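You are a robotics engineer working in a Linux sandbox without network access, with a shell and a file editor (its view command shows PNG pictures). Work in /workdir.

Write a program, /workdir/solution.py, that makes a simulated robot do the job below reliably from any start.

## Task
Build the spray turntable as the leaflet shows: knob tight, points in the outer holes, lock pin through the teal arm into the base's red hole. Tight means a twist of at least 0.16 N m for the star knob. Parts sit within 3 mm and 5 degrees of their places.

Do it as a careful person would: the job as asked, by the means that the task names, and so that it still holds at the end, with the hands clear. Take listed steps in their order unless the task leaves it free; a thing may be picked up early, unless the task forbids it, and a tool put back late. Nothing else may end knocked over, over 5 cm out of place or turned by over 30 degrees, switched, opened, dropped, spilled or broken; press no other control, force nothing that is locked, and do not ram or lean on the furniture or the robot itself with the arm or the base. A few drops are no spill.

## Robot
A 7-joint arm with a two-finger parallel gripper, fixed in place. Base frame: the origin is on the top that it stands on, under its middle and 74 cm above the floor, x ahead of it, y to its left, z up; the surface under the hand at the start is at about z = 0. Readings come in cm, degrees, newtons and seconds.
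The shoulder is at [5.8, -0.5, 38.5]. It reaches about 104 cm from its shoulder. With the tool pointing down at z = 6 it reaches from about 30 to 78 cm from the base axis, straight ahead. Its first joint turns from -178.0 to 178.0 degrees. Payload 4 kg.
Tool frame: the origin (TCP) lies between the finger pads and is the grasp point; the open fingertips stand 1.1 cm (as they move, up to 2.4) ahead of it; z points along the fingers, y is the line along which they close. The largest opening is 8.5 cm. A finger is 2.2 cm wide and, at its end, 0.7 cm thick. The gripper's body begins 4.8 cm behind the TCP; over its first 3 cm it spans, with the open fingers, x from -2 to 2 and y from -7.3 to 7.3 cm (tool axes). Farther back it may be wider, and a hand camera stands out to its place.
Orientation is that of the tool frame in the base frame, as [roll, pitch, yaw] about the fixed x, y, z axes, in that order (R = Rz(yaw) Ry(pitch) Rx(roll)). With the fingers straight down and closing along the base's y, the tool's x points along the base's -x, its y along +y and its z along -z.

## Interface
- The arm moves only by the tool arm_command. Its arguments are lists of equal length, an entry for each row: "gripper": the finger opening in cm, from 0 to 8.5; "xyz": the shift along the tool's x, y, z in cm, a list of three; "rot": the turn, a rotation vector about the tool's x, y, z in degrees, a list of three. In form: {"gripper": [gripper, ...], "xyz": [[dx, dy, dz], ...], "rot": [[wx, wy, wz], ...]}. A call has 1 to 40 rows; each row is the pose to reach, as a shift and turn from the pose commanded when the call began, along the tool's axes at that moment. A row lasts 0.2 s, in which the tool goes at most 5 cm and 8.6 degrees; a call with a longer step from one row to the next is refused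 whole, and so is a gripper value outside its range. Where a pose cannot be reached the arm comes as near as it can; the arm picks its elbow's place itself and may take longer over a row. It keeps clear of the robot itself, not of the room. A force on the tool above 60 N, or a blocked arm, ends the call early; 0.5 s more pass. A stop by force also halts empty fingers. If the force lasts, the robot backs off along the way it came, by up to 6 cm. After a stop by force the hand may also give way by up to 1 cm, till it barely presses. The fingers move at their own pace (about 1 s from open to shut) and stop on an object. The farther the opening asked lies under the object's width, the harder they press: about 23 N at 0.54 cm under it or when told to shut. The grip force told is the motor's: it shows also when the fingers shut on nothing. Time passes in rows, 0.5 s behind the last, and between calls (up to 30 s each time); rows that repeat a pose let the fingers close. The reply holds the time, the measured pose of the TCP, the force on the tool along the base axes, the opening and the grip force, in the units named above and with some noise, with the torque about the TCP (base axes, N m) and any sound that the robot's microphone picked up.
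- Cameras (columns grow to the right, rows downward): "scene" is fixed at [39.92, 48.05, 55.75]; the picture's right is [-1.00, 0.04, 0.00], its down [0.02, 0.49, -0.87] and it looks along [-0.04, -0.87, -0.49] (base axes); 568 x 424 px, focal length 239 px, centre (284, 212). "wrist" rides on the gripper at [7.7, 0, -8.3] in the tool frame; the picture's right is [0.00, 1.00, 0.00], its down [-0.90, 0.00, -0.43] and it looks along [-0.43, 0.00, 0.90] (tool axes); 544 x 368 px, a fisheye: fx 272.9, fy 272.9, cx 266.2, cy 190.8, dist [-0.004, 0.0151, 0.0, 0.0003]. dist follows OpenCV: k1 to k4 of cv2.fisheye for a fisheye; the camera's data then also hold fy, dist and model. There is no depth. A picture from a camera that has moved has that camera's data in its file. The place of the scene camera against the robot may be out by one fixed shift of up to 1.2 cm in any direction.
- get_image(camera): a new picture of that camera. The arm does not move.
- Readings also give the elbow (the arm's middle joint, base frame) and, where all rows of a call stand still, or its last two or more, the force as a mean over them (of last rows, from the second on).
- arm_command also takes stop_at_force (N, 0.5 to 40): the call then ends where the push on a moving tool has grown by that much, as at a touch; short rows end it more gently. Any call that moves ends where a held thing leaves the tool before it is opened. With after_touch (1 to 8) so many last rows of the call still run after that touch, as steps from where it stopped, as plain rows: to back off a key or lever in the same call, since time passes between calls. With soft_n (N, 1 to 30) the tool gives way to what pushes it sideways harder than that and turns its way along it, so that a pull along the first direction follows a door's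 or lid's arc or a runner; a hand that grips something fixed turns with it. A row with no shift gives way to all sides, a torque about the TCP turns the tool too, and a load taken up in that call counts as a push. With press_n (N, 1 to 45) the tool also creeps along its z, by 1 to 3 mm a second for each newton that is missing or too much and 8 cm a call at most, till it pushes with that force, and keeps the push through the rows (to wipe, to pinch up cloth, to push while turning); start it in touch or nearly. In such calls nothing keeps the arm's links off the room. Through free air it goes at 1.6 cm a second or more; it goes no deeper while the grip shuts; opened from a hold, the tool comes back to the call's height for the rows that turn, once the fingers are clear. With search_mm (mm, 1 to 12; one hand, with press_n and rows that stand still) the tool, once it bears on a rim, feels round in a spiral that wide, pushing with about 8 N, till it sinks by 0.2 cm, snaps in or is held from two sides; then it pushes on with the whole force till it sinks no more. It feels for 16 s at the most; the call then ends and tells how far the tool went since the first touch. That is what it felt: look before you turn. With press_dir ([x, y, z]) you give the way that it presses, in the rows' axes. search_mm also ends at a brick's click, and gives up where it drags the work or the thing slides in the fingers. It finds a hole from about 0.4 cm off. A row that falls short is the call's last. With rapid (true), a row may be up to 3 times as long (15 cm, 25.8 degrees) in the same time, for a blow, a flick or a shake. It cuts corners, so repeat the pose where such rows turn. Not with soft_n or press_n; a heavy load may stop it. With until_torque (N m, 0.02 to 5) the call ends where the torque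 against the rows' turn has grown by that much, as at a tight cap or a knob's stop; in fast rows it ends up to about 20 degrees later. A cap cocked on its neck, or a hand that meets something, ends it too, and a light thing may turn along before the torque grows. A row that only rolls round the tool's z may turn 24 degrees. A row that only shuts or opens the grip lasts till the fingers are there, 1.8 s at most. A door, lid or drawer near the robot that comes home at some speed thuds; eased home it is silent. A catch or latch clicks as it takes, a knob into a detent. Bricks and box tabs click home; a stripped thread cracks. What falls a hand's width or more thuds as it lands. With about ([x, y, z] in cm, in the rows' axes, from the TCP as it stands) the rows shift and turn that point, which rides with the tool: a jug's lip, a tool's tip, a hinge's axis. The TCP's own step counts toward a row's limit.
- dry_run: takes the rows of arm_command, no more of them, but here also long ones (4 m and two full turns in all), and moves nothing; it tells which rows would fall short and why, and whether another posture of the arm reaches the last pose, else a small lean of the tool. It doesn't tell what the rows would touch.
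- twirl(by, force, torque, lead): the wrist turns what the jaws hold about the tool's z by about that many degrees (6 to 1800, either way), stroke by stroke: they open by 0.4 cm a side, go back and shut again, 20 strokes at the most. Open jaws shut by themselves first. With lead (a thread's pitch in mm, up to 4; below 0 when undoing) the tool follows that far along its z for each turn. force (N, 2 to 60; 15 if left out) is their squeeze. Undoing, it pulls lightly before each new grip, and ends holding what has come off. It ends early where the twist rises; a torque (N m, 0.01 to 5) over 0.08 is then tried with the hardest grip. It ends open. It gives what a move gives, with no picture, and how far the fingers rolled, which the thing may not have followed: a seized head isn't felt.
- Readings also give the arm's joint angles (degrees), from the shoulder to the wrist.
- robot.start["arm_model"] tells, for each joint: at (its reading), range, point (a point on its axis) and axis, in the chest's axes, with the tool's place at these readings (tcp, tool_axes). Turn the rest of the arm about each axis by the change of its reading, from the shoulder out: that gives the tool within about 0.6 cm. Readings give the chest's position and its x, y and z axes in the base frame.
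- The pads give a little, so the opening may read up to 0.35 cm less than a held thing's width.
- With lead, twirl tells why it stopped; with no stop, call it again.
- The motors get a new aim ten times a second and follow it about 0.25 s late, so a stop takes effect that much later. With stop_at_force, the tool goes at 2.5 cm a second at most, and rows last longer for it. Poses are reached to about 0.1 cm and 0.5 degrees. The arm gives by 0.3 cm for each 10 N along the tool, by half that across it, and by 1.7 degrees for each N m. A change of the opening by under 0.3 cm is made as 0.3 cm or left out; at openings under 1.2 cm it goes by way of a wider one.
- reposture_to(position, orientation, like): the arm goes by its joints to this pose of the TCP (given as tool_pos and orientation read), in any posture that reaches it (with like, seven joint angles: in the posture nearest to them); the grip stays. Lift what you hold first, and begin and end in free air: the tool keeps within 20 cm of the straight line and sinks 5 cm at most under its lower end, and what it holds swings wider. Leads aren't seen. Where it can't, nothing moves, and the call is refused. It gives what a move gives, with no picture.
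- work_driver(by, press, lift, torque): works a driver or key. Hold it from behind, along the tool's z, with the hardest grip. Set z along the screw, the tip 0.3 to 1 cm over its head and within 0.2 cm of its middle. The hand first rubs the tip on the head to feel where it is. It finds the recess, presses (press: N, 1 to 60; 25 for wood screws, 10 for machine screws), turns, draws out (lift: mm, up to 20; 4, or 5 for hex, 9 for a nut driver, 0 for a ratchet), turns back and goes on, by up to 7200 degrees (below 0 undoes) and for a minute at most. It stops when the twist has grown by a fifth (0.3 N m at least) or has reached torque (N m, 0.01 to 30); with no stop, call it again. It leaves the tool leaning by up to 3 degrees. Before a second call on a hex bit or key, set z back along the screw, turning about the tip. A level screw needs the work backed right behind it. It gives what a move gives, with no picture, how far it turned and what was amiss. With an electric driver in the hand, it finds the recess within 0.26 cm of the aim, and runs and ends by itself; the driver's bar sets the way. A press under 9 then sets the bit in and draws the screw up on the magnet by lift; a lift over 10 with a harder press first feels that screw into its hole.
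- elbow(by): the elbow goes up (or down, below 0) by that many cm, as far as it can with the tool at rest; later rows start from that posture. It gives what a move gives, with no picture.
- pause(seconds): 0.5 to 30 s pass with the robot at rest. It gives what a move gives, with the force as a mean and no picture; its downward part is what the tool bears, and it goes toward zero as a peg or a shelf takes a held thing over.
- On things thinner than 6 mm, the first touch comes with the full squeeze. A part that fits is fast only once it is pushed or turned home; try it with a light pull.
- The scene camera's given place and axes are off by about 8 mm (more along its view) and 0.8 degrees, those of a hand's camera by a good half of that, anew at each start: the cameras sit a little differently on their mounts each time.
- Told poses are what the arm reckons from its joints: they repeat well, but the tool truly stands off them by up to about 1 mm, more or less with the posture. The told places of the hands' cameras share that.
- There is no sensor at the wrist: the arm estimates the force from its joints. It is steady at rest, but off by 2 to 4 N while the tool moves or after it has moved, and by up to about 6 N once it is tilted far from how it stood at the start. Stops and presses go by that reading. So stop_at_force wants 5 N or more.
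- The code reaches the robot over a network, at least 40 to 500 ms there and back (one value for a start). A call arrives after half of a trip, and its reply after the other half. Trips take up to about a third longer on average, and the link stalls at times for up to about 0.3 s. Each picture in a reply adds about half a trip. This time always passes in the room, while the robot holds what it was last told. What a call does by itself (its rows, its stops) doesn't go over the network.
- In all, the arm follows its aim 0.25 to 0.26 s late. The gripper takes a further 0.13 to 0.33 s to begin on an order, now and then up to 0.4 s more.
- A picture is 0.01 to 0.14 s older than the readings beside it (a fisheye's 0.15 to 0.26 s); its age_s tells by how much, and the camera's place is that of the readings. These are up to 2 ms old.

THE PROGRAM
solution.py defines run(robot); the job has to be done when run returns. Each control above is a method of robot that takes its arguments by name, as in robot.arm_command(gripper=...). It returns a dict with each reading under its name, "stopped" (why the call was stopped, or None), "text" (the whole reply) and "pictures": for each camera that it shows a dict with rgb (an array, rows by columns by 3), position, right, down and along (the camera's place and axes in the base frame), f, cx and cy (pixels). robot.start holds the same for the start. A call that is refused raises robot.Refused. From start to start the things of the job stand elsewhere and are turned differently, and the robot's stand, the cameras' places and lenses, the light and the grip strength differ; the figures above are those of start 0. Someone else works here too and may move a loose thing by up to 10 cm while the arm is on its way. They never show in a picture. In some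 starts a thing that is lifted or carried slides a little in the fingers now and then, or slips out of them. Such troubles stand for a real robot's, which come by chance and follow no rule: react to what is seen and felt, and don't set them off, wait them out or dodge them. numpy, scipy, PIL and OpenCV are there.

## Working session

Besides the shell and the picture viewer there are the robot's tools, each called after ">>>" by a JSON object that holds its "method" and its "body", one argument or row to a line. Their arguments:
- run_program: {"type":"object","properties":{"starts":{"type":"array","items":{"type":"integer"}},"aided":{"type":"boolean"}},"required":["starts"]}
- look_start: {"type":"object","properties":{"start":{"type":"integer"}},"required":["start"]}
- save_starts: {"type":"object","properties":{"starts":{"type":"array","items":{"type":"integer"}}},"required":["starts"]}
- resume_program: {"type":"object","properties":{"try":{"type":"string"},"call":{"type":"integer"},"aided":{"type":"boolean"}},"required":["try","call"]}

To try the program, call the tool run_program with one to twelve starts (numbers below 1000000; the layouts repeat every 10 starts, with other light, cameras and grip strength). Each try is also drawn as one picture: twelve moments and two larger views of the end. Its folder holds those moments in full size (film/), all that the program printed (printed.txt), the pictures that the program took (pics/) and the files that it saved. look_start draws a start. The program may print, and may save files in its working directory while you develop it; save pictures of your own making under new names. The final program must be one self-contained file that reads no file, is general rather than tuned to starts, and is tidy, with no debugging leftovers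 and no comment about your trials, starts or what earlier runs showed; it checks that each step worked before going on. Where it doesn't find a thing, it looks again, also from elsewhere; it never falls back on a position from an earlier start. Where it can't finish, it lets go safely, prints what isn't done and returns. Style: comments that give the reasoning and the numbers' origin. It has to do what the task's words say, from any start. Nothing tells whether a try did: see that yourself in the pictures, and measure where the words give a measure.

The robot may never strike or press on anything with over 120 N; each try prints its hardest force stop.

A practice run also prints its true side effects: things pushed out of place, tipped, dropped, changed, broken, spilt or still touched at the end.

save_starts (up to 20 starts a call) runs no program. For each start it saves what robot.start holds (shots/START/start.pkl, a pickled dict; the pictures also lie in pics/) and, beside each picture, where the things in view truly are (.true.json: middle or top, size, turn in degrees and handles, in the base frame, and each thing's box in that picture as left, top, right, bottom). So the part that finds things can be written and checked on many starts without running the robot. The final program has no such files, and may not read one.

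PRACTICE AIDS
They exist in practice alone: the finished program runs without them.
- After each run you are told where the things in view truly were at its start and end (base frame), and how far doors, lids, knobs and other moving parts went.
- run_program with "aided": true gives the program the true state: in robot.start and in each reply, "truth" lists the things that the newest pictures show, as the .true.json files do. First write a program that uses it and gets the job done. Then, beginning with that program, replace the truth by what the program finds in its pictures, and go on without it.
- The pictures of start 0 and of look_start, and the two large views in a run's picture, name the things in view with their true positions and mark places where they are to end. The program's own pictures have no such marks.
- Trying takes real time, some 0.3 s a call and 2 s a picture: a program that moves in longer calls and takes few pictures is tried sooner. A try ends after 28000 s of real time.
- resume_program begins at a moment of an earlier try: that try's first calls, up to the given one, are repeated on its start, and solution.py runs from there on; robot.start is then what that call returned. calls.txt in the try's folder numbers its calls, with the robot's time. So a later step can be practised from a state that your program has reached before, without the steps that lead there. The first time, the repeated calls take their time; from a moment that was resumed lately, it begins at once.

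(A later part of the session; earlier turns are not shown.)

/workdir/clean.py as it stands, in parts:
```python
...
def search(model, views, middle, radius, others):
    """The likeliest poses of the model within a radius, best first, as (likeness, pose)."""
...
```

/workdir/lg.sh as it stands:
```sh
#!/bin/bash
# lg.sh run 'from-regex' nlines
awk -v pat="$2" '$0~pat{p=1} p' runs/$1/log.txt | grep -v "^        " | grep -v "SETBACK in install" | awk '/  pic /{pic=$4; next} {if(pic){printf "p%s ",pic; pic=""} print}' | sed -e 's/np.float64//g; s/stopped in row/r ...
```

View /workdir/runs/021_start61/film.png

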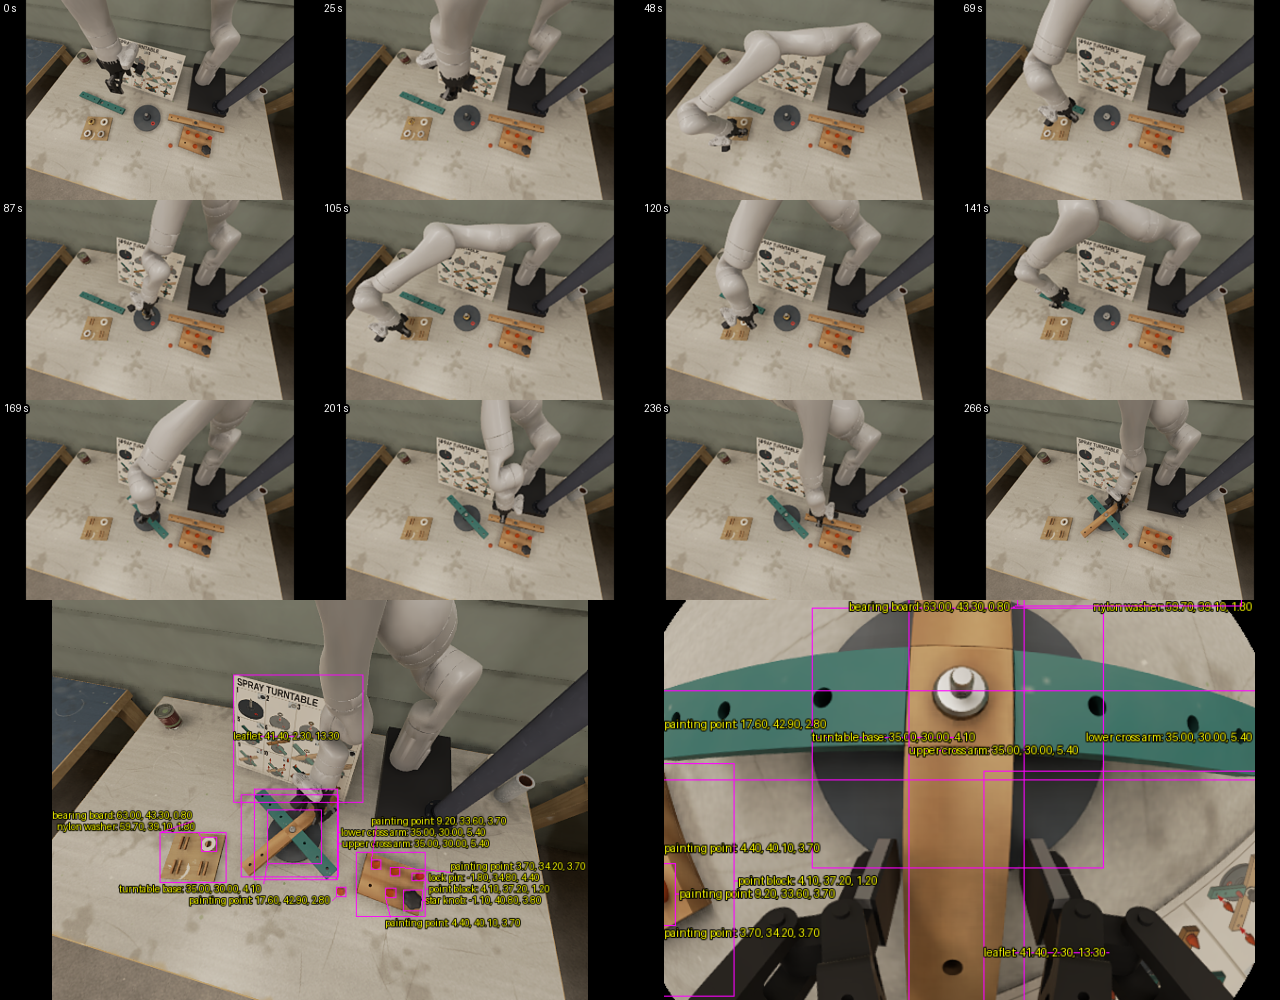

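```bash
cd /workdir; ./lg.sh 021_start61 'c17[0-9] ' 200 420 | grep -v -e " dry " | head -60
```

```text
 162 c171 plan wooden arm hand [ 14.09 26.71 2.72 179.8 10. ] hold [ 8.64 0. -3.37 0. -10. ] n7 
 204 c176 elbow {'by': 30} [14.01, 26.78, 11.62] F [1.6, -0.3, 0.0] o 5.36 [ 49 37 -19 134 7 15 108] ['out of reach, approached as far as the arm can: row 1']
p26 204 c177 spot wooden arm 0.14 [ 4.95 26.61 0.9 179.83 0. ] 
p27 206 c179 spot wooden arm 0.03 [ 4.97 26.61 0.9 179.8 -0. ] 
 210 c181 arm_c {'stop_at_force': 10} [14.07, 26.53, 2.68] F [0.9, -0.6, -0.2] o 5.36 [ 55 53 -11 134 11 -2 107] 
 212 c182 pick [ 8.66 -0. -3.31 0. -9.7 ] o4.0 
p28 214 c185 measure_hold s1.00 [ 8.67 -0.01 -3.32 0.02 -9.81] [ 6.99 26.69 1.07 179.69 -0.08] 
 214 c185 track 
p29 216 c187 measure_hold s1.00 [ 8.67 -0.01 -3.32 0.01 -9.78] [ 7.02 26.87 1.18 179.63 0.15] 
 216 c187 track 
 219 c189 arm_c {'stop_at_force': 7} [16.1, 26.65, 2.78] F [0.3, 0.6, -0.9] o 4.0 [ 52 52 -11 132 13 1 108] 
 219 c189 insert True [ -0.01 -0.04 0.08 -359.58 -0.08] hand [ 16.11 26.69 2.7 179.79 9.78] 
 222 c193 plan wooden arm hand [ 14.07 26.66 2.57 -179.77 15.02] hold [ 6.42 0. -3.38 0. -15.1 ] n6 
 222 c195 plan wooden arm hand [ 14.07 26.66 2.57 -179.77 15.02] hold [ 6.42 0. -3.38 0. -15.1 ] n6 
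 227 c197 elbow {'by': 30} [14.07, 26.68, 11.73] F [-0.7, -0.9, 1.4] o 5.31 [ 45 38 -18 132 -6 19 125] ['out of reach, approached as far as the arm can: row 1']
p30 227 c198 spot wooden arm 0.09 [ 6.99 26.72 0.97 -179.8 -0.08] 
 232 c200 elbow {'by': 30} [14.02, 26.77, 4.98] F [0.7, 0.7, -0.4] o 5.31 [ 51 49 -10 132 -34 9 156] ['out of reach, approached as far as the arm can: row 1']
p31 232 c201 spot wooden arm 0.05 [ 6.95 26.71 0.97 -179.83 -0.08] 
 236 c203 arm_c {'stop_at_force': 10} [14.02, 26.69, 2.63] F [0.8, -1.0, 0.4] o 5.31 [ 49 54 -12 131 -34 4 156] 
 237 c204 pick [ 6.44 -0. -3.46 -0. -15.08] o4.0 
p32 246 c209 measure_hold s0.96 [ 6.37 -0.01 -3.47 -0. -14.9 ] [35.07 29.96 10.38 56.51 0.28] 
 246 c209 track [ 35.05 30.08 5.4 146.7 -0. ] 
p33 248 c211 measure_hold s0.99 [ 6.36 -0. -3.48 0.02 -14.99] [35.04 30.11 9.71 56.52 0.2 ] 
 248 c211 track [ 35.07 30.09 5.4 146.7 -0. ] 
 252 c213 arm_c {'stop_at_force': 7} [31.19, 24.3, 8.81] F [1.4, 1.5, -1.2] o 4.0 [ 58 43 25 140 -126 26 141] ["row 8: TOUCH
 256 c214 arm_c {'press_n': 8} [31.18, 23.99, 7.39] F [-1.2, 0.3, 1.6] o 4.0 [ 60 51 32 146 -137 45 153] ['out of reach, approached as far as the arm can: row 5 (row 5: joint 4, 7 at its end (1 is at the shoulder); short by 0.0 cm and 0.0 degrees)', 'the tool went since the first touch: [-0.02, -0.16, -0.92]', 'row 5: it sank and bears again, or is held from two sides; the commanded pose is now the measured one']
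 257 c215 arm_c {'stop_at_force': 7} [31.21, 24.01, 7.24] F [0.5, -1.0, -1.4] o 4.0 [ 48 49 14 146 -152 39 172] ["row 2: TOUCH
 257 c215 insert True [ 0.01 -0.2 0.12 -359.41 6.61] hand [ 31.2 24.21 7.12 416.67 14.99] 
 260 c217 arm_c {} [31.21, 24.01, 7.24] F [0.4, 0.6, -0.7] o 5.04 [ 48 49 14 146 -152 39 172] ['out of reach, approached as far as the arm can: row 1 (row 1: joint 4 at its end (1 is at the shoulder); short by 2.4 cm and 0.0 degrees)']
 261 c218 arm_c {} [31.21, 24.01, 7.24] F [0.3, 0.6, -0.7] o 5.04 [ 48 49 14 146 -152 39 172] ['out of reach, approached as far as the arm can: row 1 (row 1: joint 4 at its end (1 is at the shoulder); short by 2.0 cm and 0.0 degrees)']
 262 c219 arm_c {} [31.21, 24.01, 7.24] F [0.3, 0.5, -0.8] o 5.04 [ 48 49 14 146 -152 39 172] ['out of reach, approached as far as the arm can: row 1 (row 1: joint 4 at its end (1 is at the shoulder); short by 2.0 cm and 0.0 degrees)']
 262 c220 arm_c {} [31.21, 24.01, 7.24] F [0.3, 0.6, -0.7] o 5.04 [ 48 49 14 146 -152 39 172] ['out of reach, approached as far as the arm can: row 1 (row 1: joint 4 at its end (1 is at the shoulder); short by 2.0 cm and 0.0 degrees)']
 263 c221 arm_c {} [31.21, 24.01, 7.24] F [0.3, 0.7, -0.7] o 5.04 [ 48 49 14 146 -152 39 172] ['out of reach, approached as far as the arm can: row 1 (row 1: joint 4 at its end (1 is at the shoulder); short by 2.0 cm and 0.0 degrees)']
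 264 c222 arm_c {} [31.21, 24.01, 7.24] F [0.4, 0.6, -0.7] o 5.04 [ 48 49 14 146 -152 39 172] ['out of reach, approached as far as the arm can: row 1 (row 1: joint 4 at its end (1 is at the shoulder); short by 2.0 cm and 0.0 degrees)']
 265 c223 arm_c {} [31.21, 24.01, 7.24] F [0.4, 0.5, -0.7] o 5.04 [ 48 49 14 146 -152 39 172] ['out of reach, approached as far as the arm can: row 1 (row 1: joint 4 at its end (1 is at the shoulder); short by 2.0 cm and 0.0 degrees)']
 265 c223 SETBACK in persist wooden arm failed 7 times
 266 c224 arm_c {} [31.21, 24.01, 7.24] F [0.4, 0.5, -0.6] o 5.04 [ 48 49 14 146 -152 39 172] ['out of reach, approached as far as the arm can: row 1 (row 1: joint 4 at its end (1 is at the shoulder); short by 2.0 cm and 0.0 degrees)']
```

```bash
cd /workdir; cat > t60.py <<'E'
import re,sys,glob
for d in sorted(glob.glob('runs/'+sys.argv[1]+'*')):
    step=[];out=[]
    for l in open(d+'/log.txt'):
        m=re.search(r'o [\d.]+ \[([-\d ]+)\]',l)
        if m and 'stop_at' in l:
            j=list(map(int,m.group(1).split())); step.append(j)
        if 'persist ====' in l or 'failed' in l:
            bad=[j for j in step if abs(j[4])>45 or j[5]<8 or abs(j[6])>150 or j[3]>138]
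            if bad: out.append(l.split('=== ')[-1].strip()[:24]+' '+' '.join(str(j[2:]).replace(' ','') for j in bad[:1]+bad[-1:]))
            step=[]
    print(d); print('\n'.join('    '+o for o in out))
E
python t60.py 021; python t60.py 015 | head -60; cat t51.py
```

```text
runs/021_start60
    roller cage elbow 11 (2s [9,127,14,-22,-17] [9,127,14,-22,-17]
    upper bearing race elbow [16,127,26,-24,-31] [16,127,26,-24,-31]
    wooden arm elbow 8 [-9,140,1,-2,-29] [-9,140,1,-2,-29]
    lock pin elbow 1 [0,134,3,7,-3] [0,134,3,7,-3]
    painting point 3 elbow 4 [-3,126,20,7,32] [-3,126,20,7,32]
runs/021_start61
    roller cage elbow 6 [0,127,-2,-8,1] [0,127,-2,-8,1]
    upper bearing race elbow [1,128,2,-8,-3] [1,128,2,-8,-3]
    265 c223 SETBACK in pers [-11,134,11,-2,107] [14,146,-152,39,172]
runs/021_start62
    teal arm elbow 6 [-11,138,-39,-14,-81] [-11,138,-39,-14,-81]
runs/021_start63
    lower bearing race elbow [-1,129,-1,-11,3] [-1,129,-1,-11,3]
    roller cage elbow 7 [-1,137,-15,-32,-3] [-1,137,-15,-32,-3]
    upper bearing race elbow [-12,137,6,-30,23] [-12,137,6,-30,23]
    wooden arm elbow 9 [-16,139,-38,2,1] [-16,139,-38,2,1]
    painting point 1 elbow 3 [1,133,-8,7,6] [1,133,-7,6,6]
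runs/021_start64
    roller cage elbow 3 (2s) [0,133,-6,-3,-21] [0,133,-6,-3,-21]
    upper bearing race elbow [4,122,60,14,28] [4,122,60,14,28]
    teal arm elbow 5 [5,137,46,16,-20] [5,137,46,16,-20]
    nylon washer elbow 5 [0,126,0,4,-38] [0,126,0,4,-38]
    painting point 4 elbow 1 [0,139,-1,0,-6] [0,139,-1,0,-6]
runs/021_start65
    lower bearing race elbow [-2,128,7,-4,2] [-2,128,7,-4,2]
    roller cage elbow 7 [-10,134,-11,-20,22] [-10,134,-11,-20,22]
    upper bearing race elbow [4,136,49,-33,5] [4,136,49,-33,5]
    wooden arm elbow 11 (10s [0,127,6,2,-132] [0,127,6,2,-132]
    painting point 4 elbow 3 [0,143,3,-2,2] [0,144,3,-5,2]
runs/021_start66
    upper bearing race elbow [4,128,1,-18,-10] [4,128,1,-18,-10]
    wooden arm elbow 7 (9s) [-9,141,-28,-16,-58] [-3,141,-11,-14,-75]
runs/021_start67
    roller cage elbow 4 (2s) [1,129,11,-10,-7] [1,129,11,-10,-7]
    upper bearing race elbow [-5,129,-11,-10,16] [-5,129,-11,-10,16]
    wooden arm elbow 12 (11s [-14,137,-86,10,35] [20,143,23,-33,-28]
    painting point 1 elbow 1 [7,130,-70,-78,-38] [7,130,-70,-78,-38]
    painting point 4 elbow 5 [-1,142,-20,-2,22] [-1,142,-20,-2,22]
runs/021_start68
    lower bearing race elbow [-2,123,6,7,-1] [-2,123,6,7,-1]
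    roller cage elbow 11 [5,136,-48,-31,-18] [5,136,-48,-31,-18]
    upper bearing race elbow [-10,137,30,-26,23] [-10,137,30,-26,23]
    wooden arm elbow 19 [-18,138,-21,-2,152] [-32,130,-62,-6,140]
    painting point 4 elbow 2 [0,139,2,2,-2] [0,139,1,-1,-2]
runs/021_start69
    roller cage elbow 5 (2s) [-2,121,32,4,-37] [-2,121,32,4,-37]
    wooden arm elbow 4 [-7,138,-22,1,-3] [-7,138,-22,1,-3]
    lock pin elbow 4 [-2,133,9,7,-11] [-2,133,9,7,-11]
    painting point 1 elbow 3 [-1,134,-14,-1,-12] [-1,134,-14,-1,-12]
    painting point 3 elbow 1 [0,134,-1,-1,-6] [0,134,-1,-1,-6]
    painting point 4 elbow 1 [0,140,-2,0,6] [0,140,-2,0,6]
runs/015_start50
    roller cage elbow 7 [8,127,13,-22,-16] [8,127,13,-22,-16]
    upper bearing race elbow [18,128,28,-26,-33] [18,128,28,-26,-33]
    wooden arm elbow 7 [-8,141,8,-3,-37] [-8,141,8,-3,-37]
    lock pin elbow 1 [0,134,3,7,-3] [0,134,3,7,-3]
    painting point 3 elbow 4 [-4,126,22,7,30] [-4,126,22,7,30]
runs/015_start51
    roller cage elbow 5 [1,123,3,0,-4] [1,123,3,0,-4]
    upper bearing race elbow [1,128,2,-10,-3] [1,128,2,-10,-3]
    448 c294 SETBACK in pers [-11,133,-17,0,137] [-2,137,-7,-9,-62]
runs/015_start52
    teal arm elbow 6 [-12,138,-42,-14,-78] [-12,138,-42,-14,-78]
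runs/015_start53
    lower bearing race elbow [-1,128,0,-6,3] [-1,129,0,-11,4]
    roller cage elbow 11 [-1,137,-16,-32,-3] [-1,137,-16,-32,-3]
    upper bearing race elbow [-9,137,-26,-34,9] [-9,137,-26,-34,9]
    wooden arm elbow 8 [-1,139,-80,14,43] [-1,139,-80,14,43]
runs/015_start54
    roller cage elbow 3 [0,134,-5,-3,-22] [0,134,-5,-3,-22]
    nylon washer elbow 3 [0,127,-8,4,-31] [0,127,-8,4,-31]
    painting point 4 elbow 2 [0,138,-1,2,-6] [0,138,-1,2,-6]
runs/015_start55
    lower bearing race elbow [-1,127,8,-4,1] [-1,127,8,-4,1]
    roller cage elbow 7 (2s) [-2,127,7,-4,2] [-2,127,7,-4,2]
    upper bearing race elbow [8,139,-18,-31,-19] [8,139,-18,-31,-19]
    wooden arm elbow 8 [-15,141,-42,-19,-69] [-15,141,-42,-19,-69]
    painting point 4 elbow 4 [0,141,6,0,-1] [0,141,6,0,-1]
runs/015_start56
    upper bearing race elbow [2,121,-4,-4,-4] [2,121,-4,-4,-4]
    wooden arm elbow 7 [-11,140,-34,-16,-52] [-11,140,-34,-16,-52]
runs/015_start57
    roller cage elbow 5 [1,129,11,-11,-6] [1,129,11,-11,-6]
    upper bearing race elbow [-5,130,-11,-11,17] [-5,130,-11,-11,17]
    wooden arm elbow 7 [-12,137,-87,13,37] [-12,137,-87,13,37]
    painting point 1 elbow 1 [9,130,-71,-75,-38] [9,130,-71,-75,-38]
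    painting point 2 elbow 1 [-1,133,-50,-22,-4] [-2,106,-5,6,11]
    painting point 4 elbow 1 [0,142,-3,-2,5] [0,142,-3,-2,5]
runs/015_start58
    lower bearing race elbow [-1,122,5,7,-1] [-1,122,5,7,-1]
    roller cage elbow 12 [6,137,-47,-33,-21] [6,137,-47,-33,-21]
    upper bearing race elbow [-2,138,39,-32,14] [-2,138,39,-32,14]
    wooden arm elbow 20 [-18,138,-14,-1,144] [-37,132,-58,-10,136]
    painting point 4 elbow 6 [-2,138,21,3,-21] [-2,138,21,3,-21]
runs/015_start59
    roller cage elbow 2 [2,122,18,1,-24] [2,122,18,1,-24]
    wooden arm elbow 4 [-7,139,-29,1,4] [-7,139,-29,1,4]
    lock pin elbow 2 [-2,133,6,7,-8] [-2,133,6,7,-8]
    painting point 1 elbow 3 [0,134,-16,0,-10] [0,134,-16,0,-10]
    painting point 3 elbow 1 [0,134,-2,-1,-5] [0,134,-2,-1,-5]
    painting point 4 elbow 1 [1,140,-5,2,9] [0,141,-5,-2,9]
# offline planner test on true (0-9) and made-up (10+) layouts
import pickle,time,sys
exec(open('clean.py').read())
np.set_printoptions(precision=1,suppress=True,linewidth=170)
LY=pickle.load(open('v/layouts.pkl','rb'))
class R:
    start={}
    Refused=KeyError
class FA:
    jaws=5.
    def reaches(s,w): return True
MOD={m.name:m for m in (BASE,BOARD,BLOCK,TEAL,WOOD,KNOB,PIN,POINT,NYLON,RACE,CAGE,LEAFLET,STAND)}
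def made(seed):
    g=np.random.default_rng(seed); U=g.uniform
    while 1:
        bb=U(-27,62); b=np.array([*(SHOULDER+U(39,47)*level(bb))[:2],0,U(0,360),0]); f=np.array([*b[:3],U(-205,-100),0])
        def at(x,y,a,z=0): return moved(f,x,y,z,a)
        L=[('base',b),('teal arm',at(U(-3,16),U(29,35),U(70,110),.9)),('wooden arm',at(U(-1,18),-U(26,34),U(58,105),.9)),
           ('point block',at(U(-23,-1),-U(15,32),U(55,125))),('bearing board',at(U(-19,-2),U(21,39),U(50,140))),('leaflet',at(U(15,23),U(-8,11),180))]
        T=[Thing(MOD[n],p) for n,p in L]+[Thing(STAND,np.zeros(5))]
        ok=all(apart(t.pose,0*b)>20 and apart(t.pose,0*b)<78 for t in T[1:5])
        for a in T[:5]:
            sk=to_world(a.pose,np.vstack([box_skin(x,1.5) for x in a.model.boxes]))
            ok=ok and all(o.distance(sk).min()>1 for o in T if o is not a)
        if ok and T[5].distance(np.array([[0,0,5],[6,0,40.]])).min()>6: break
    src=LY[0]; D=dict(src)
    for n,p in src:
        if n in('bearing race','roller cage','nylon washer','lock pin','star knob','painting point'):
            h='bearing board' if MOD[n] in RINGS else 'point block'
            L.append((n,carried(dict(L)[h],hold_of(D[h],p))))
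    k=[i for i,(n,p) in enumerate(L) if n=='painting point'][0]
    while 1:
        p=moved(b,*(U(10,45)*level(U(0,360)))[:2],1.33,U(0,360),111)
        if 28<apart(p,0*b)<75 and all(o.distance(to_world(p,POINT.skin)).min()>1.5 for o in T): break
    L[k]=('painting point',p)
    return L
def brief(way,hold): return f'pick {way[-1]} hold {hold[[0,2,4]]} off {to_local(hold,-1.5*UP)[0]:.1f}'
if __name__=='__main__':
  for s in range(int(sys.argv[1]),int(sys.argv[2])):
    j=Job(R()); j.arm=FA()
    for n,p in LY[s][:] if s<10 else made(s):
        if n!='stand':
            t=next(t for t in j.bench.things if t.model.name==n and t.pose is None); t.pose=p.copy()
    if s==2: j.leaflet.pose=np.array([11.1,44.8,0,7,0])
    j.arm.pose=j.home(); print('layout',s,j.base.pose[:2],flush=True)
    for name,f in j.steps.items():
        if not hasattr(f,'args'): continue
        model,seats=f.args
        t0=time.time(); seats=[x for x in seats if all(t.seat is not x for t in j.fitted())]
        t=min([t for t in j.all(model) if not t.seat],key=lambda t:apart(t.pose,j.base.pose)-abs(t.pose[4]))
        B=j.berths(t,seats)
        if B:
            r=j.plan(t,B,set())
            if r:
                w2,seat,fall=next(j.deliveries(t,r[0][-1],r[1],B)); print('   PARK',name,t.pose,'->',seat.anchor.pose,brief(*r),len(B),'%.1fs'%(time.time()-t0)); t.pose=seat.anchor.pose
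            else: print('   NOPARK',name,t.pose,[b.anchor.pose for b in B[:2]])
        r=j.plan(t,seats,set())
        if r is None: print('   FAIL',name,t.pose,'%.1fs'%(time.time()-t0),flush=True); t.seat=seats[0]; t.pose=t.seat.pose(0); continue
        way,hold=r
        w2,seat,fall=next(j.deliveries(t,way[-1],hold,seats))
        if B or s<10 and (model in BARS and (abs(way[-1][4])>1 or abs(hold[0])>4.5) or abs(t.pose[4])>45): print('  %-18s'%name,brief(way,hold),'place',w2[-1],'fall %.2f'%fall,'%.1fs'%(time.time()-t0),flush=True)
        t.seat=seat; t.pose=seat.pose(carried(w2[-1],hold)[3]); j.arm.pose=moved(w2[-1],up=4); j.arm.pose=j.arm.pose if any(j.routes(j.arm.pose,j.home())) else w2[1]
        if model is TEAL: t.pose[3]=j.base.pose[3]
```

```bash
cd /workdir; f() { ./lg.sh $1 "$2" $3 230 | grep -v -e " dry " -e " elbow {"; echo; }; f 021_start64 '= roller cage' 30 | head -24; f 021_start67 '= teal arm' 80 | head -40
```

```text
 90 c55 persist =================== roller cage elbow 3 (2s)
 90 c57 plan bearing race hand [ 40.2 -14.34 3.26 315. 0. ] hold [ 0. 0. -1.46 0. 0. ] n6 
p14 96 c60 spot bearing race 1.09 [ 40.09 -14.01 1.54 365.64 -8.75] 
p15 110 c65 spot bearing race 1.09 [ 40.07 -14.11 1.8 365.64 -0. ] 
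p16 119 c69 spot bearing race 0.11 [ 40.17 -14.08 1.8 365.64 -0. ] 
 123 c71 arm_c {'stop_at_force': 10} [41.02, -10.68, 4.2] F [-2.5, -1.6, -0.4] o 0.0 [-18 49 -1 122 2 9 1] 
 125 c72 arm_c {'stop_at_force': 10} [40.4, -13.5, 4.39] F [-1.6, 0.4, 4.1] o 0.0 [-22 49 -1 122 3 10 3] ["row 8: TOUCH
 127 c73 SETBACK in pick there is no way to take the bearing race to its place from where it lay
p19 148 c88 take_stock mount [ 0.25 0.22 -1.17 -0.39 0.15 -0.15]
 148 c90 plan bearing race hand [ 39.86 -15.96 3.3 75. -15. ] hold [ 0.34 0. -1.46 0. 15. ] n6 
p20 163 c93 spot bearing race 0.27 [ 39.8 -15.75 1.8 75. 0. ] 
p21 166 c95 spot bearing race 0.05 [ 39.83 -15.71 1.8 75. -0. ] 
 170 c97 arm_c {'stop_at_force': 10} [39.81, -15.68, 3.23] F [-1.2, -2.4, -1.5] o 5.25 [-10 52 4 122 60 14 28] 
 172 c98 pick [ 0.36 0. -1.48 0. 14.9 ] o3.97 
p22 177 c102 measure_hold s0.77 [ 0.34 -0. -1.47 -0. 15.18] [44.28 14.8 10.49 14.93 0.43] 
 177 c102 track [ 44.26 14.81 -0. 228.83 0. ] 
p23 179 c104 measure_hold s0.88 [ 0.33 0. -1.48 -0. 15.3 ] [44.32 14.75 9.01 14.93 0.3 ] 
 179 c104 track [ 44.22 14.87 0. 228.98 0. ] 
 183 c106 arm_c {'stop_at_force': 7} [44.27, 14.9, 6.71] F [-3.2, 1.3, 0.9] o 3.97 [ 13 54 -11 97 10 46 -14] 
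 183 c106 insert True [-0.02 0.02 -0. -0.1 -0.2 ] hand [ 44.29 14.88 6.71 15. -15.3 ] 
p24 186 c109 track [ 44.21 14.88 -0. 229.12 -0. ] 
 186 c109 sits bearing race True share 0.73 [-0.01 0.05 0.02 -0. 0. ] 
 186 c109 confirm bearing race True [44.21 14.88 4.3 14.9 0. ] 
 186 c109 persist =================== upper bearing race elbow 12 (21s)
 155 c100 persist =================== teal arm elbow 7 
 155 c102 plan wooden arm hand [ 22.21 14.67 2.69 312.33 -30. ] hold [-3.01 0. -3.8 0. 30. ] n6 
 155 c104 plan wooden arm hand [ 22.21 14.67 2.69 312.33 -30. ] hold [-3.01 0. -3.8 0. 30. ] n6 
p24 162 c107 spot wooden arm 0.05 [ 19.17 17.96 0.9 312.45 0. ] 
p25 165 c109 spot wooden arm 0.02 [ 19.17 17.97 0.9 312.38 0. ] 
 169 c111 arm_c {'stop_at_force': 10} [22.17, 14.65, 2.72] F [0.5, 0.9, -1.3] o 5.34 [ -5 62 -14 137 -86 10 35] 
 170 c112 pick [-2.97 0. -3.83 0. 30. ] o4.02 
p26 177 c116 measure_hold s1.00 [-3.03 0.02 -3.9 -0.04 29.98] [46.86 -2.64 10.24 -5.63 -0.11] 
 177 c116 track [47.11 -2.66 5.4 84.42 -0. ] 
p27 178 c118 measure_hold s1.00 [-3.03 0.02 -3.9 -0.03 30. ] [47.19 -2.68 9.69 -5.63 -0.09] 
 178 c118 track [47.1 -2.67 5.4 84.45 -0. ] 
 182 c120 arm_c {'stop_at_force': 7} [51.63, -3.14, 8.56] F [0.9, -0.6, -2.6] o 4.02 [ 2 65 14 68 -12 79 7] ["row 9: TOUCH
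 187 c121 arm_c {'press_n': 8} [51.89, -3.01, 7.27] F [-0.2, 0.2, 0.0] o 4.02 [ 2 72 14 57 -11 89 5] ['the tool went since the first touch: [0.25, 0.15, -0.86]', 'row 5: it sank and bears again, or is held from two sides; the comm
 188 c122 arm_c {'stop_at_force': 7} [51.93, -3.1, 7.3] F [0.7, -0.5, -0.2] o 4.02 [ 1 72 14 57 -12 90 6] 
 188 c122 insert True [ 0.28 0.03 0.04 -359.77 -7.11] hand [ 51.65 -3.13 7.26 354.48 -30. ] 
p28 191 c125 track [47.1 -2.61 5.4 84.44 0. ] 
 191 c125 sits wooden arm False share 0.08 [ 0. -0.01 -0.3 0.12 -0. ] 
p29 197 c129 track [46.9 -2.62 5.4 84.62 -0. ] 
 197 c129 sits wooden arm False share 0.25 [-0.02 -0.06 -0.06 1.39 0. ] 
p30 206 c134 track [46.91 -2.6 5.4 84.56 0. ] 
 206 c134 sits wooden arm False share 0.26 [-0.02 0.07 0. -2.02 -0. ] 
p31 211 c138 track [46.92 -2.64 5.4 84.62 -0. ] 
 211 c138 sits wooden arm False share 0.19 [ 0.07 -0.03 0.04 -0.06 -0. ] 
 211 c138 confirm wooden arm False [ 46.92 -2.64 5.4 354.62 0. ] 
p34 233 c154 take_stock mount [-0.04 -0. 0.01 -0.1 0.15 -0.11]
 233 c156 plan wooden arm hand [ 43.41 -2.31 9.22 354.63 -0.02] hold [ 3.8 0. -2.8 0. -18.1] n6 
 233 c158 plan wooden arm hand [ 43.41 -2.31 9.22 354.63 -0.02] hold [ 3.8 0. -2.8 0. -18.1] n6 
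p35 246 c161 spot wooden arm 0.15 [ 47.05 -2.63 6.41 354.56 -18.12] 
p36 248 c163 spot wooden arm 0.22 [ 47.25 -2.69 6.48 354.61 -18.61] 
 252 c165 arm_c {'stop_at_force': 10} [43.55, -2.29, 9.32] F [1.2, 0.8, 1.7] o 5.34 [-12 42 -12 120 24 21 -25] 
 254 c166 pick [ 3.82 -0. -2.76 0. -18.21] o4.02 
p37 258 c169 measure_hold s0.91 [ 3.86 0. -2.81 0.04 -17.97] [46.98 -2.72 10.52 -5.42 0.09] 
 258 c169 track [46.92 -2.65 5.4 84.83 -0. ] 
p38 259 c171 measure_hold s0.91 [ 3.86 0. -2.81 0.05 -18.02] [46.89 -2.73 9.73 -5.41 0.06] 
 259 c171 track [46.91 -2.64 5.4 84.8 -0. ] 
 264 c173 arm_c {'stop_at_force': 7} [42.41, -2.23, 7.67] F [1.1, 1.2, 0.5] o 4.02 [ 10 46 18 141 26 -27 -30] ["row 10: TOUCH
 268 c174 arm_c {'press_n': 8} [42.41, -2.23, 6.69] F [2.2, 0.4, 1.0] o 4.02 [ 11 49 19 143 24 -34 -28] ['the tool went since the first touch: [-0.02, -0.01, -0.94]', 'row 5: it sank and bears again, or is held from two sides; the
 270 c175 arm_c {'stop_at_force': 7} [42.38, -2.26, 6.83] F [0.5, 0.7, -1.0] o 4.02 [ 12 49 20 143 23 -33 -28] 
 270 c175 insert True [ -0.01 -0.03 -0.04 -359.53 2.48] hand [ 42.39 -2.23 6.87 354.76 18.02] 
p39 272 c178 track [46.97 -2.67 5.4 85.14 -0. ] 
```

```bash
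cd /workdir; cat > t61.py <<'E'
import re,sys,glob
n={}
for d in sorted(sum([glob.glob('runs/'+a+'*') for a in sys.argv[1:]],[])):
    try: L=open(d+'/log.txt').read().split('\n')
    except: continue
    cur=None;t=[];hold=''
    for l in L:
        m=re.search(r' plan ([a-z ]+) hand',l)
        if m: cur=m.group(1)
        if ' pick [' in l: hold=re.sub(' +',' ',l.split('pick')[1]); t=[]
        if 'press_n' in l: t.append(re.search(r"first touch: (\[.*?\])",l).group(1) if 'first touch' in l else '-')
        if ' insert ' in l:
            n.setdefault(cur,[0,0]); n[cur][0]+=1
            if t: n[cur][1]+=1; print(d[5:],cur,hold,t,re.sub(' +',' ',l.split('insert')[1])[:90])
            t=[]
print(n)
E
python t61.py 014 015 017 021 | cut -c1-210
```

```text
014_start42 bearing race  [-0.04 -0. -1.53 0. -0.3 ] o3.97  ['[0.02, -0.08, -1.62]']  True [-0.03 -0.18 -0.01 -0.1 -0.11] hand [28.67 41.23 6.48 60. 2.01] 
014_start42 wooden arm  [ 3.93 0. -2.07 0. -5.2 ] o4.0  ['[0.0, 0.01, -0.02]']  True [ 0.1 -0.01 -0.09 0.47 0.45] hand [ 29.45 37.05 7.34 102.93 8.85] 
014_start45 bearing race  [-0.24 -0. -1.47 -0. -9.9 ] o3.96  ['[-0.21, 0.02, -0.23]']  False [-0.14 -0.02 1.81 -0.48 0.32] hand [45.26 -4.78 6.12 0. 11.48] 
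014_start48 painting point  [ 0.02 -0. -1.89 -0. -0.1 ] o2.37  ['[-0.01, 0.11, -0.18]']  True [-0.01 0.02 -0.39 -0.4 -0.23] hand [54.44 8.99 8.74 15. 0.83] 
015_start52 wooden arm  [ 3.78 0. -1.85 0. -4.9 ] o4.0  ['[0.04, 0.01, -0.2]']  True [ 0.12 0.04 -0.26 1.43 0.61] hand [ 29.43 37.17 6.92 102.87 5.09] 
015_start52 lock pin  [-0.11 0. -1.39 0. -5. ] o1.8  ['[0.08, -0.1, -0.26]']  False [ 0.09 -0.13 3.85 -0.09 0.18] hand [33.89 42.41 10.1 45. 4.42] 
015_start52 painting point  [-0.06 -0. -1.97 0. -0. ] o2.4  ['[-0.19, -0.03, -0.17]']  True [-0.16 -0.02 -0.37 1.1 -0.36] hand [31.79 26.41 8.83 45. 0.86] 
015_start53 bearing race  [ -0.31 0. -1.47 0. -15. ] o3.93  ['[-0.06, -0.04, 0.0]']  True [ -0.07 -0.05 0.01 -359.67 0.67] hand [ 45.53 -12.05 5.8 345. 14.63] 
015_start54 wooden arm  [ 4.03 -0. -1.49 -0. 0.3 ] o3.99  ['[0.15, 0.16, -0.19]']  True [ 0.17 0.17 -0.04 -362.84 0.87] hand [ 41.01 17.56 6.91 319.34 -0.07] 
015_start55 wooden arm  [ 4.06 -0. -1.59 0. -0.1 ] o4.01  ['[-0.06, -0.04, -1.33]']  True [ -0.02 -0.05 -0.03 -360.12 0.65] hand [ 41.21 -5.8 6.98 375.42 0.45] 
015_start55 lock pin  [-0.01 0. -1.46 0. 0.1 ] o1.75  ['[-0.03, -0.01, -0.08]']  True [ -0.13 0.02 -0.45 -359.3 0.04] hand [ 46.61 -10.1 10.17 315. 0.26] 
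015_start58 wooden arm  [ 3.33 -0. -3.17 -0. -19.9 ] o3.99  ['[-0.2, 0.22, -0.9]']  True [ -0.17 0.2 -0.07 -362.91 2.05] hand [ 41.94 -5.65 7.29 409.67 19.85] 
015_start59 wooden arm  [-3.61 0. -2.88 -0. 14.7 ] o4.0  ['[0.15, 0.2, -0.04]']  True [ 0.16 0.25 -0.23 -356.49 -1.22] hand [ 47.85 -20.63 7.23 323.79 -21.68] 
015_start59 painting point  [-0.02 -0. -2.01 -0. 0.2 ] o2.41  ['[-0.16, 0.22, -1.51]']  True [ -0.08 0.21 -0.07 -360.1 1.51] hand [ 32.16 -9.14 8.92 345. 0.69] 
021_start60 wooden arm  [-3.58 0. -2.86 -0. 15.1 ] o4.0  ['[-0.12, 0.02, -0.03]']  True [ -0.06 -0.01 -0.09 -358.82 -0.4 ] hand [ 54.95 -8.69 7.22 403.94 -15.6 ] 
021_start61 wooden arm  [ 6.44 -0. -3.46 -0. -15.08] o4.0  ['[-0.02, -0.16, -0.92]']  True [ 0.01 -0.2 0.12 -359.41 6.61] hand [ 31.2 24.21 7.12 416.67 14.99] 
021_start62 wooden arm  [ 3.81 -0. -1.86 -0. -5.3 ] o4.0  ['[0.08, -0.05, -0.05]']  True [ 0.08 -0.06 -0.14 0.12 1.09] hand [ 29.38 37.18 6.9 102.99 5.51] 
021_start62 painting point  [-0.06 0. -1.99 -0. -0.2 ] o2.41  ['[-0.23, -0.05, -0.14]']  True [-0.27 -0.14 -0.38 1.1 0.32] hand [31.99 26.43 8.84 45. 0.98] 
021_start63 wooden arm  [-3.14 -0. -3.42 -0. 24.8 ] o4.01  ['[-0.11, 0.01, -0.92]']  True [ -0.17 0.15 -0. -359.99 -0.62] hand [ 48.01 -15.85 7.21 302.44 -24.58] 
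021_start63 painting point  [ 0.01 0. -1.92 0. -0.4 ] o2.36  ['[-0.3, -0.23, -0.1]']  True [-0.3 -0.21 -0.56 -0.9 -0.53] hand [37.41 0.58 8.81 -0. 1.13] 
021_start63 painting point  [ 0. -0. -1.9 0. 0.1] o2.36  ['[-0.22, 0.24, -0.12]']  True [ -0.3 0.15 -0.33 -359.1 0.11] hand [ 33.16 -20.4 8.77 330. 0.89] 
021_start65 wooden arm  [ 3.89 0. -1.56 -0. -0.5 ] o4.0  ['[0.03, 0.02, 0.0]']  True [ 0.04 -0.06 0.1 -359.47 0.23] hand [ 41.22 -5.76 6.95 375.07 0.57] 
021_start65 painting point  [-0.05 -0. -1.97 0. 0.2 ] o2.41  ['[-0.26, 0.08, -1.48]']  True [ -0.23 0.15 -0.1 -359.5 0.95] hand [ 30.62 -8.47 8.87 345. 0.75] 
021_start66 lock pin  [-0.08 0. -1.41 0. -0.2 ] o1.77  ['[0.27, -0.06, -0.07]']  False [ 0.36 -0.19 4.02 0.3 0.44] hand [55.74 -4.54 10.12 -0. -0.14] 
021_start67 wooden arm  [-2.97 0. -3.83 0. 30. ] o4.02  ['[0.25, 0.15, -0.86]']  True [ 0.28 0.03 0.04 -359.77 -7.11] hand [ 51.65 -3.13 7.26 354.48 -30. ] 
021_start67 wooden arm  [ 3.82 -0. -2.76 0. -18.21] o4.02  ['[-0.02, -0.01, -0.94]']  True [ -0.01 -0.03 -0.04 -359.53 2.48] hand [ 42.39 -2.23 6.87 354.76 18.02] 
021_start67 painting point  [-0.01 -0. -1.91 -0. 0.1 ] o2.38  ['[-0.14, 0.02, -1.38]']  True [ 0.02 0.05 -0.07 -360.1 -0.86] hand [ 45.41 -17.61 8.79 330. 0.66] 
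021_start68 painting point  [-0.02 -0. -2. 0. -0.2 ] o2.37  ['[-0.07, 0.07, -0.11]']  True [-0.02 0.15 -0.3 -0.41 0.78] hand [33.27 7.31 8.86 15. 0.92] 
021_start69 wooden arm  [-3.5 -0. -2.84 0. 15. ] o4.0  ['[0.04, 0.06, -0.01]']  True [ -0.04 0.09 -0.18 -359.38 -0.7 ] hand [ 47.66 -20.62 7.28 323.41 -16.9 ] 
021_start69 lock pin  [-0.08 0. -1.41 0. 0.2 ] o1.76  ['[-0.06, -0.26, -0.13]']  False [ 0.05 -0.29 3.94 -0.5 0.11] hand [ 47.42 -13.67 10.67 15. -1.11] 
{'bearing race': [61, 3], 'roller cage': [31, 0], 'teal arm': [31, 0], 'wooden arm': [31, 14], 'nylon washer': [25, 0], 'star knob': [25, 0], 'lock pin': [28, 4], 'painting point': [100, 9]}
```

```bash
cd /workdir; f() { ./lg.sh $1 "$2" $3 200 | grep -v -e " dry " -e " elbow {" | grep -v -e " track" ; echo; }; f 021_start69 'make_room' 130 | head -75; f 021_start66 '= roller cage' 20 | head -10
```

```text
 25 c12 make_room [ 28.29 -30.92 0. 405.58 0. ] 
 25 c14 plan bearing race hand [ 66.39 -21.11 3.26 270. -0. ] hold [ 0. 0. -1.46 0. -0. ] n6 
p4 40 c17 spot bearing race 0.03 [ 66.36 -21.13 1.8 270. 0. ] 
p5 43 c19 spot bearing race 0.03 [ 66.38 -21.15 1.8 270. 0. ] 
 47 c21 arm_c {'stop_at_force': 10} [66.44, -21.16, 3.24] F [0.3, 0.2, 0.3] o 5.31 [-16 69 7 60 -8 52 -66] 
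 49 c22 pick [-0.01 -0. -1.46 -0. -0.2 ] o3.9 
 52 c24 arm_c {} [56.36, -20.34, 11.84] F [1.3, -0.1, -0.6] o 0.0 [-23 50 -1 86 1 44 -42] ['heard: thud', 'row 9: the held thing left the tool; the commanded pose is now the measured one']
p8 74 c39 take_stock mount [-0.04 0.06 0.03 -0.23 0.28 0.03]
 74 c41 plan bearing race hand [ 58.79 -20.77 2.36 345. 0. ] hold [ 0. 0. -2.16 0. -0. ] n6 
p9 94 c44 spot bearing race 0.07 [ 58.85 -20.76 0.2 345. -0. ] 
p10 97 c46 spot bearing race 0.04 [ 58.82 -20.79 0.2 345. -0. ] 
 101 c48 arm_c {'stop_at_force': 10} [58.76, -20.8, 2.31] F [-1.5, 0.7, -1.0] o 5.31 [-30 64 -15 79 21 40 -8] 
 103 c49 arm_c {} [59.0, -20.94, 2.76] F [1.1, 3.0, -0.3] o 2.18 [-30 63 -15 79 21 40 -8] ['row 1: the held thing left the tool; the commanded pose is now the measured one']
 105 c50 SETBACK in pick the jaws shut to 2.2 cm, which is not the bearing race's width
p13 130 c65 take_stock mount [-0.04 0.06 0.03 -0.23 0.28 0.03]
 130 c67 plan bearing race hand [ 74.3 -22.3 3.27 270. 5. ] hold [-0.11 0. -1.46 0. -5. ] n6 
p14 150 c70 spot bearing race 0.04 [ 74.27 -22.28 1.8 270. -0. ] 
p15 153 c72 spot bearing race 0.06 [ 74.3 -22.34 1.8 270. 0. ] 
 157 c74 arm_c {'stop_at_force': 10} [74.35, -22.33, 3.3] F [-0.2, 0.2, -0.7] o 5.25 [-18 82 -8 27 14 70 -78] 
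 159 c75 pick [-0.13 -0. -1.52 0. -5. ] o3.9 
p16 166 c80 measure_hold s0.77 [-0.23 0.02 -1.57 -0. -3.36] [ 44.14 -17.97 10.28 -30.07 1.27] 
p17 168 c82 measure_hold s0.66 [-0.19 0.03 -1.56 0. -4.74] [ 44.13 -18.11 9.05 -30.07 -1.12] 
 173 c84 arm_c {'stop_at_force': 7} [44.28, -18.13, 5.71] F [2.9, 2.1, 0.4] o 3.9 [-31 48 -8 116 31 14 -35] 
 173 c84 insert True [ 0.07 -0. -0.01 -360.02 -0.14] hand [ 44.21 -18.13 5.72 330. 4.74] 
 176 c87 sits bearing race True share 0.84 [ 0.05 -0.01 -0.02 0. -0. ] 
 176 c87 confirm bearing race True [ 44.16 -18.04 3.4 -30.02 0. ] 
 176 c87 persist =================== lower bearing race elbow 8 (34s)
 176 c89 plan roller cage hand [ 73.31 -29.52 3.29 285. 10. ] hold [ -0.23 0. -1.42 0. -10. ] n6 
p19 182 c92 spot roller cage 0.23 [ 73.14 -29.41 1.85 285. -0. ] 
p20 185 c94 spot roller cage 0.11 [ 73.16 -29.51 1.85 285. 0. ] 
 190 c96 arm_c {'stop_at_force': 10} [73.14, -29.53, 3.28] F [-0.5, 0.0, -0.1] o 5.28 [-22 79 -5 34 14 61 -60] 
 192 c97 pick [-0.27 0. -1.45 -0. -9.9 ] o3.84 
p21 198 c101 measure_hold s0.83 [-0.36 -0. -1.49 -0. -9.74] [ 44.06 -18.07 10.3 -29.89 0.42] 
p22 200 c103 measure_hold s0.82 [-0.35 -0. -1.49 -0. -9.26] [ 44.19 -18.09 9.03 -29.87 1.08] 
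 204 c105 arm_c {'stop_at_force': 7} [44.32, -18.16, 6.21] F [0.3, 1.9, -0.1] o 3.84 [-26 47 -2 121 32 4 -37] 
 204 c105 insert True [ 0.03 -0.06 -0.06 -360.4 -0.06] hand [ 44.29 -18.1 6.27 330. 9.26] 
 208 c108 sits roller cage True share 0.83 [ 0.11 -0.09 0.2 -0. -0. ] 
 208 c108 confirm roller cage True [ 44.18 -18.04 3.85 -30.4 0. ] 
 208 c108 persist =================== roller cage elbow 5 (2s)
p24 213 c112 seek [ 58.79 -21.49 0.2 -0. -0. ] 
 213 c114 plan bearing race hand [ 58.79 -21.49 2.36 345. -0. ] hold [ 0. 0. -2.16 0. -0. ] n6 
p25 219 c117 spot bearing race 0.24 [ 59.02 -21.55 0.2 345. -0. ] 
p26 221 c119 spot bearing race 0.05 [ 58.99 -21.58 0.2 345. -0. ] 
 226 c121 arm_c {'stop_at_force': 10} [58.91, -21.58, 2.32] F [0.9, 1.2, 0.9] o 5.31 [-29 64 -12 78 17 40 -5] 
 228 c122 pick [ 0.08 0. -2.21 0. 0.1 ] o3.97 
 229 c124 arm_c {} [58.92, -21.61, 8.19] F [0.5, -0.3, -2.0] o 0.99 [-30 58 -13 78 15 46 -4] ['row 4: the held thing left the tool; the commanded pose is now the measured one']
p29 251 c139 take_stock mount [-0.04 0.06 0.03 -0.23 0.28 0.03]
 251 c141 plan bearing race hand [ 59.01 -21.66 2.36 345. 0. ] hold [ 0. 0. -2.16 0. -0. ] n6 
p30 274 c145 spot bearing race 0.07 [ 59.08 -21.63 0.2 345. -0. ] 
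p31 276 c147 spot bearing race 0.04 [ 59.06 -21.66 0.2 345. -0. ] 
 281 c149 arm_c {'stop_at_force': 10} [59.03, -21.7, 2.38] F [0.9, -0.8, 0.1] o 5.28 [-30 64 -14 78 19 40 -6] 
 285 c151 SETBACK in pick the jaws shut to 0.0 cm, which is not the bearing race's width
p34 308 c166 take_stock mount [-0.04 0.06 0.03 -0.23 0.28 0.03]
p35 328 c171 seek [ 59.13 -20.9 0.2 -0. -0. ] 
 328 c173 plan bearing race hand [ 59.13 -20.9 2.36 345. -0. ] hold [ 0. 0. -2.16 0. -0. ] n6 
p36 332 c175 spot bearing race 0.22 [ 59.33 -20.81 0.2 345. -0. ] 
p37 335 c177 spot bearing race 0.00 [ 59.33 -20.81 0.2 345. -0. ] 
 339 c179 arm_c {'stop_at_force': 10} [59.37, -20.8, 2.35] F [1.0, -2.0, 1.3] o 5.25 [-30 65 -17 77 24 42 -10] 
 344 c181 SETBACK in pick the jaws shut to 0.0 cm, which is not the bearing race's width
p40 366 c196 take_stock mount [-0.04 0.06 0.03 -0.23 0.28 0.03]
 366 c198 plan bearing race hand [ 59.17 -21.18 2.36 345. -0. ] hold [ 0. 0. -2.16 0. -0. ] n6 
p41 383 c202 spot bearing race 0.08 [ 59.26 -21.18 0.2 345. -0. ] 
p42 386 c204 spot bearing race 0.01 [ 59.26 -21.19 0.2 345. -0. ] 
 390 c206 arm_c {'stop_at_force': 10} [59.26, -21.25, 2.27] F [-0.3, 2.4, 0.3] o 5.25 [-29 64 -13 78 19 40 -6] 
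 392 c207 pick [-0. 0. -2.09 -0. 0.3 ] o3.97 
p43 397 c211 measure_hold s0.56 [-0.06 0.02 -2.12 -0. 0.12] [ 44.1 -17.93 9.65 -30.17 -0.4 ] 
p44 399 c213 measure_hold s0.66 [-0.04 0.02 -2.11 -0. 0.24] [ 44.16 -18.03 8.98 -30.17 0.23] 
 404 c215 arm_c {'stop_at_force': 7} [44.27, -18.11, 6.55] F [0.7, 1.4, -0.4] o 3.97 [-31 48 -8 111 16 23 -19] 
 404 c215 insert True [ 0.06 -0.03 -0.01 -360.2 -0.36] hand [ 44.21 -18.08 6.56 330. -0.24] 
 406 c218 sits bearing race True share 0.84 [-0.07 -0.02 -0.08 0. 0. ] 
 406 c218 confirm bearing race True [ 44.17 -18.04 4.3 -30.2 0. ] 
 406 c218 persist =================== upper bearing race elbow 10 (44s)
 406 c220 plan teal arm hand [ 54.17 -43.41 2.46 306.94 -0. ] hold [ 4. 0. -1.56 0. 0. ] n6 
 406 c222 plan teal arm hand [ 54.17 -43.41 2.46 306.94 -0. ] hold [ 4. 0. -1.56 0. 0. ] n6 
p46 413 c225 spot teal arm 0.07 [ 56.64 -46.61 0.9 307.08 0. ] 
 93 c54 persist =================== roller cage elbow 3 
 93 c56 plan bearing race hand [ 81.52 -14.23 3.3 15. 15. ] hold [ -0.34 0. -1.46 0. -15. ] n6 
p14 99 c59 spot bearing race 0.06 [ 81.53 -14.26 1.8 15. -0. ] 
p15 102 c61 spot bearing race 0.89 [ 81.42 -14.31 1.58 8.86 -7.09] 
p16 104 c63 spot bearing race 0.89 [ 81.49 -14.21 1.8 8.86 0. ] 
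p17 107 c65 spot bearing race 0.86 [ 81.4 -14.24 1.54 35.12 -6.89] 
 107 c65 SETBACK in pick the bearing race is not found twice in the same place
p20 131 c80 take_stock mount [-0.62 0.09 0.12 -0.38 0.36 -0.02]
 131 c82 plan bearing race hand [ 81.61 -14.31 3.31 34.51 15.01] hold [ -0.34 0. -1.74 0. -21.9 ] n6 
p21 146 c85 spot bearing race 0.29 [ 81.43 -14.29 1.54 34.53 -6.89] 
```

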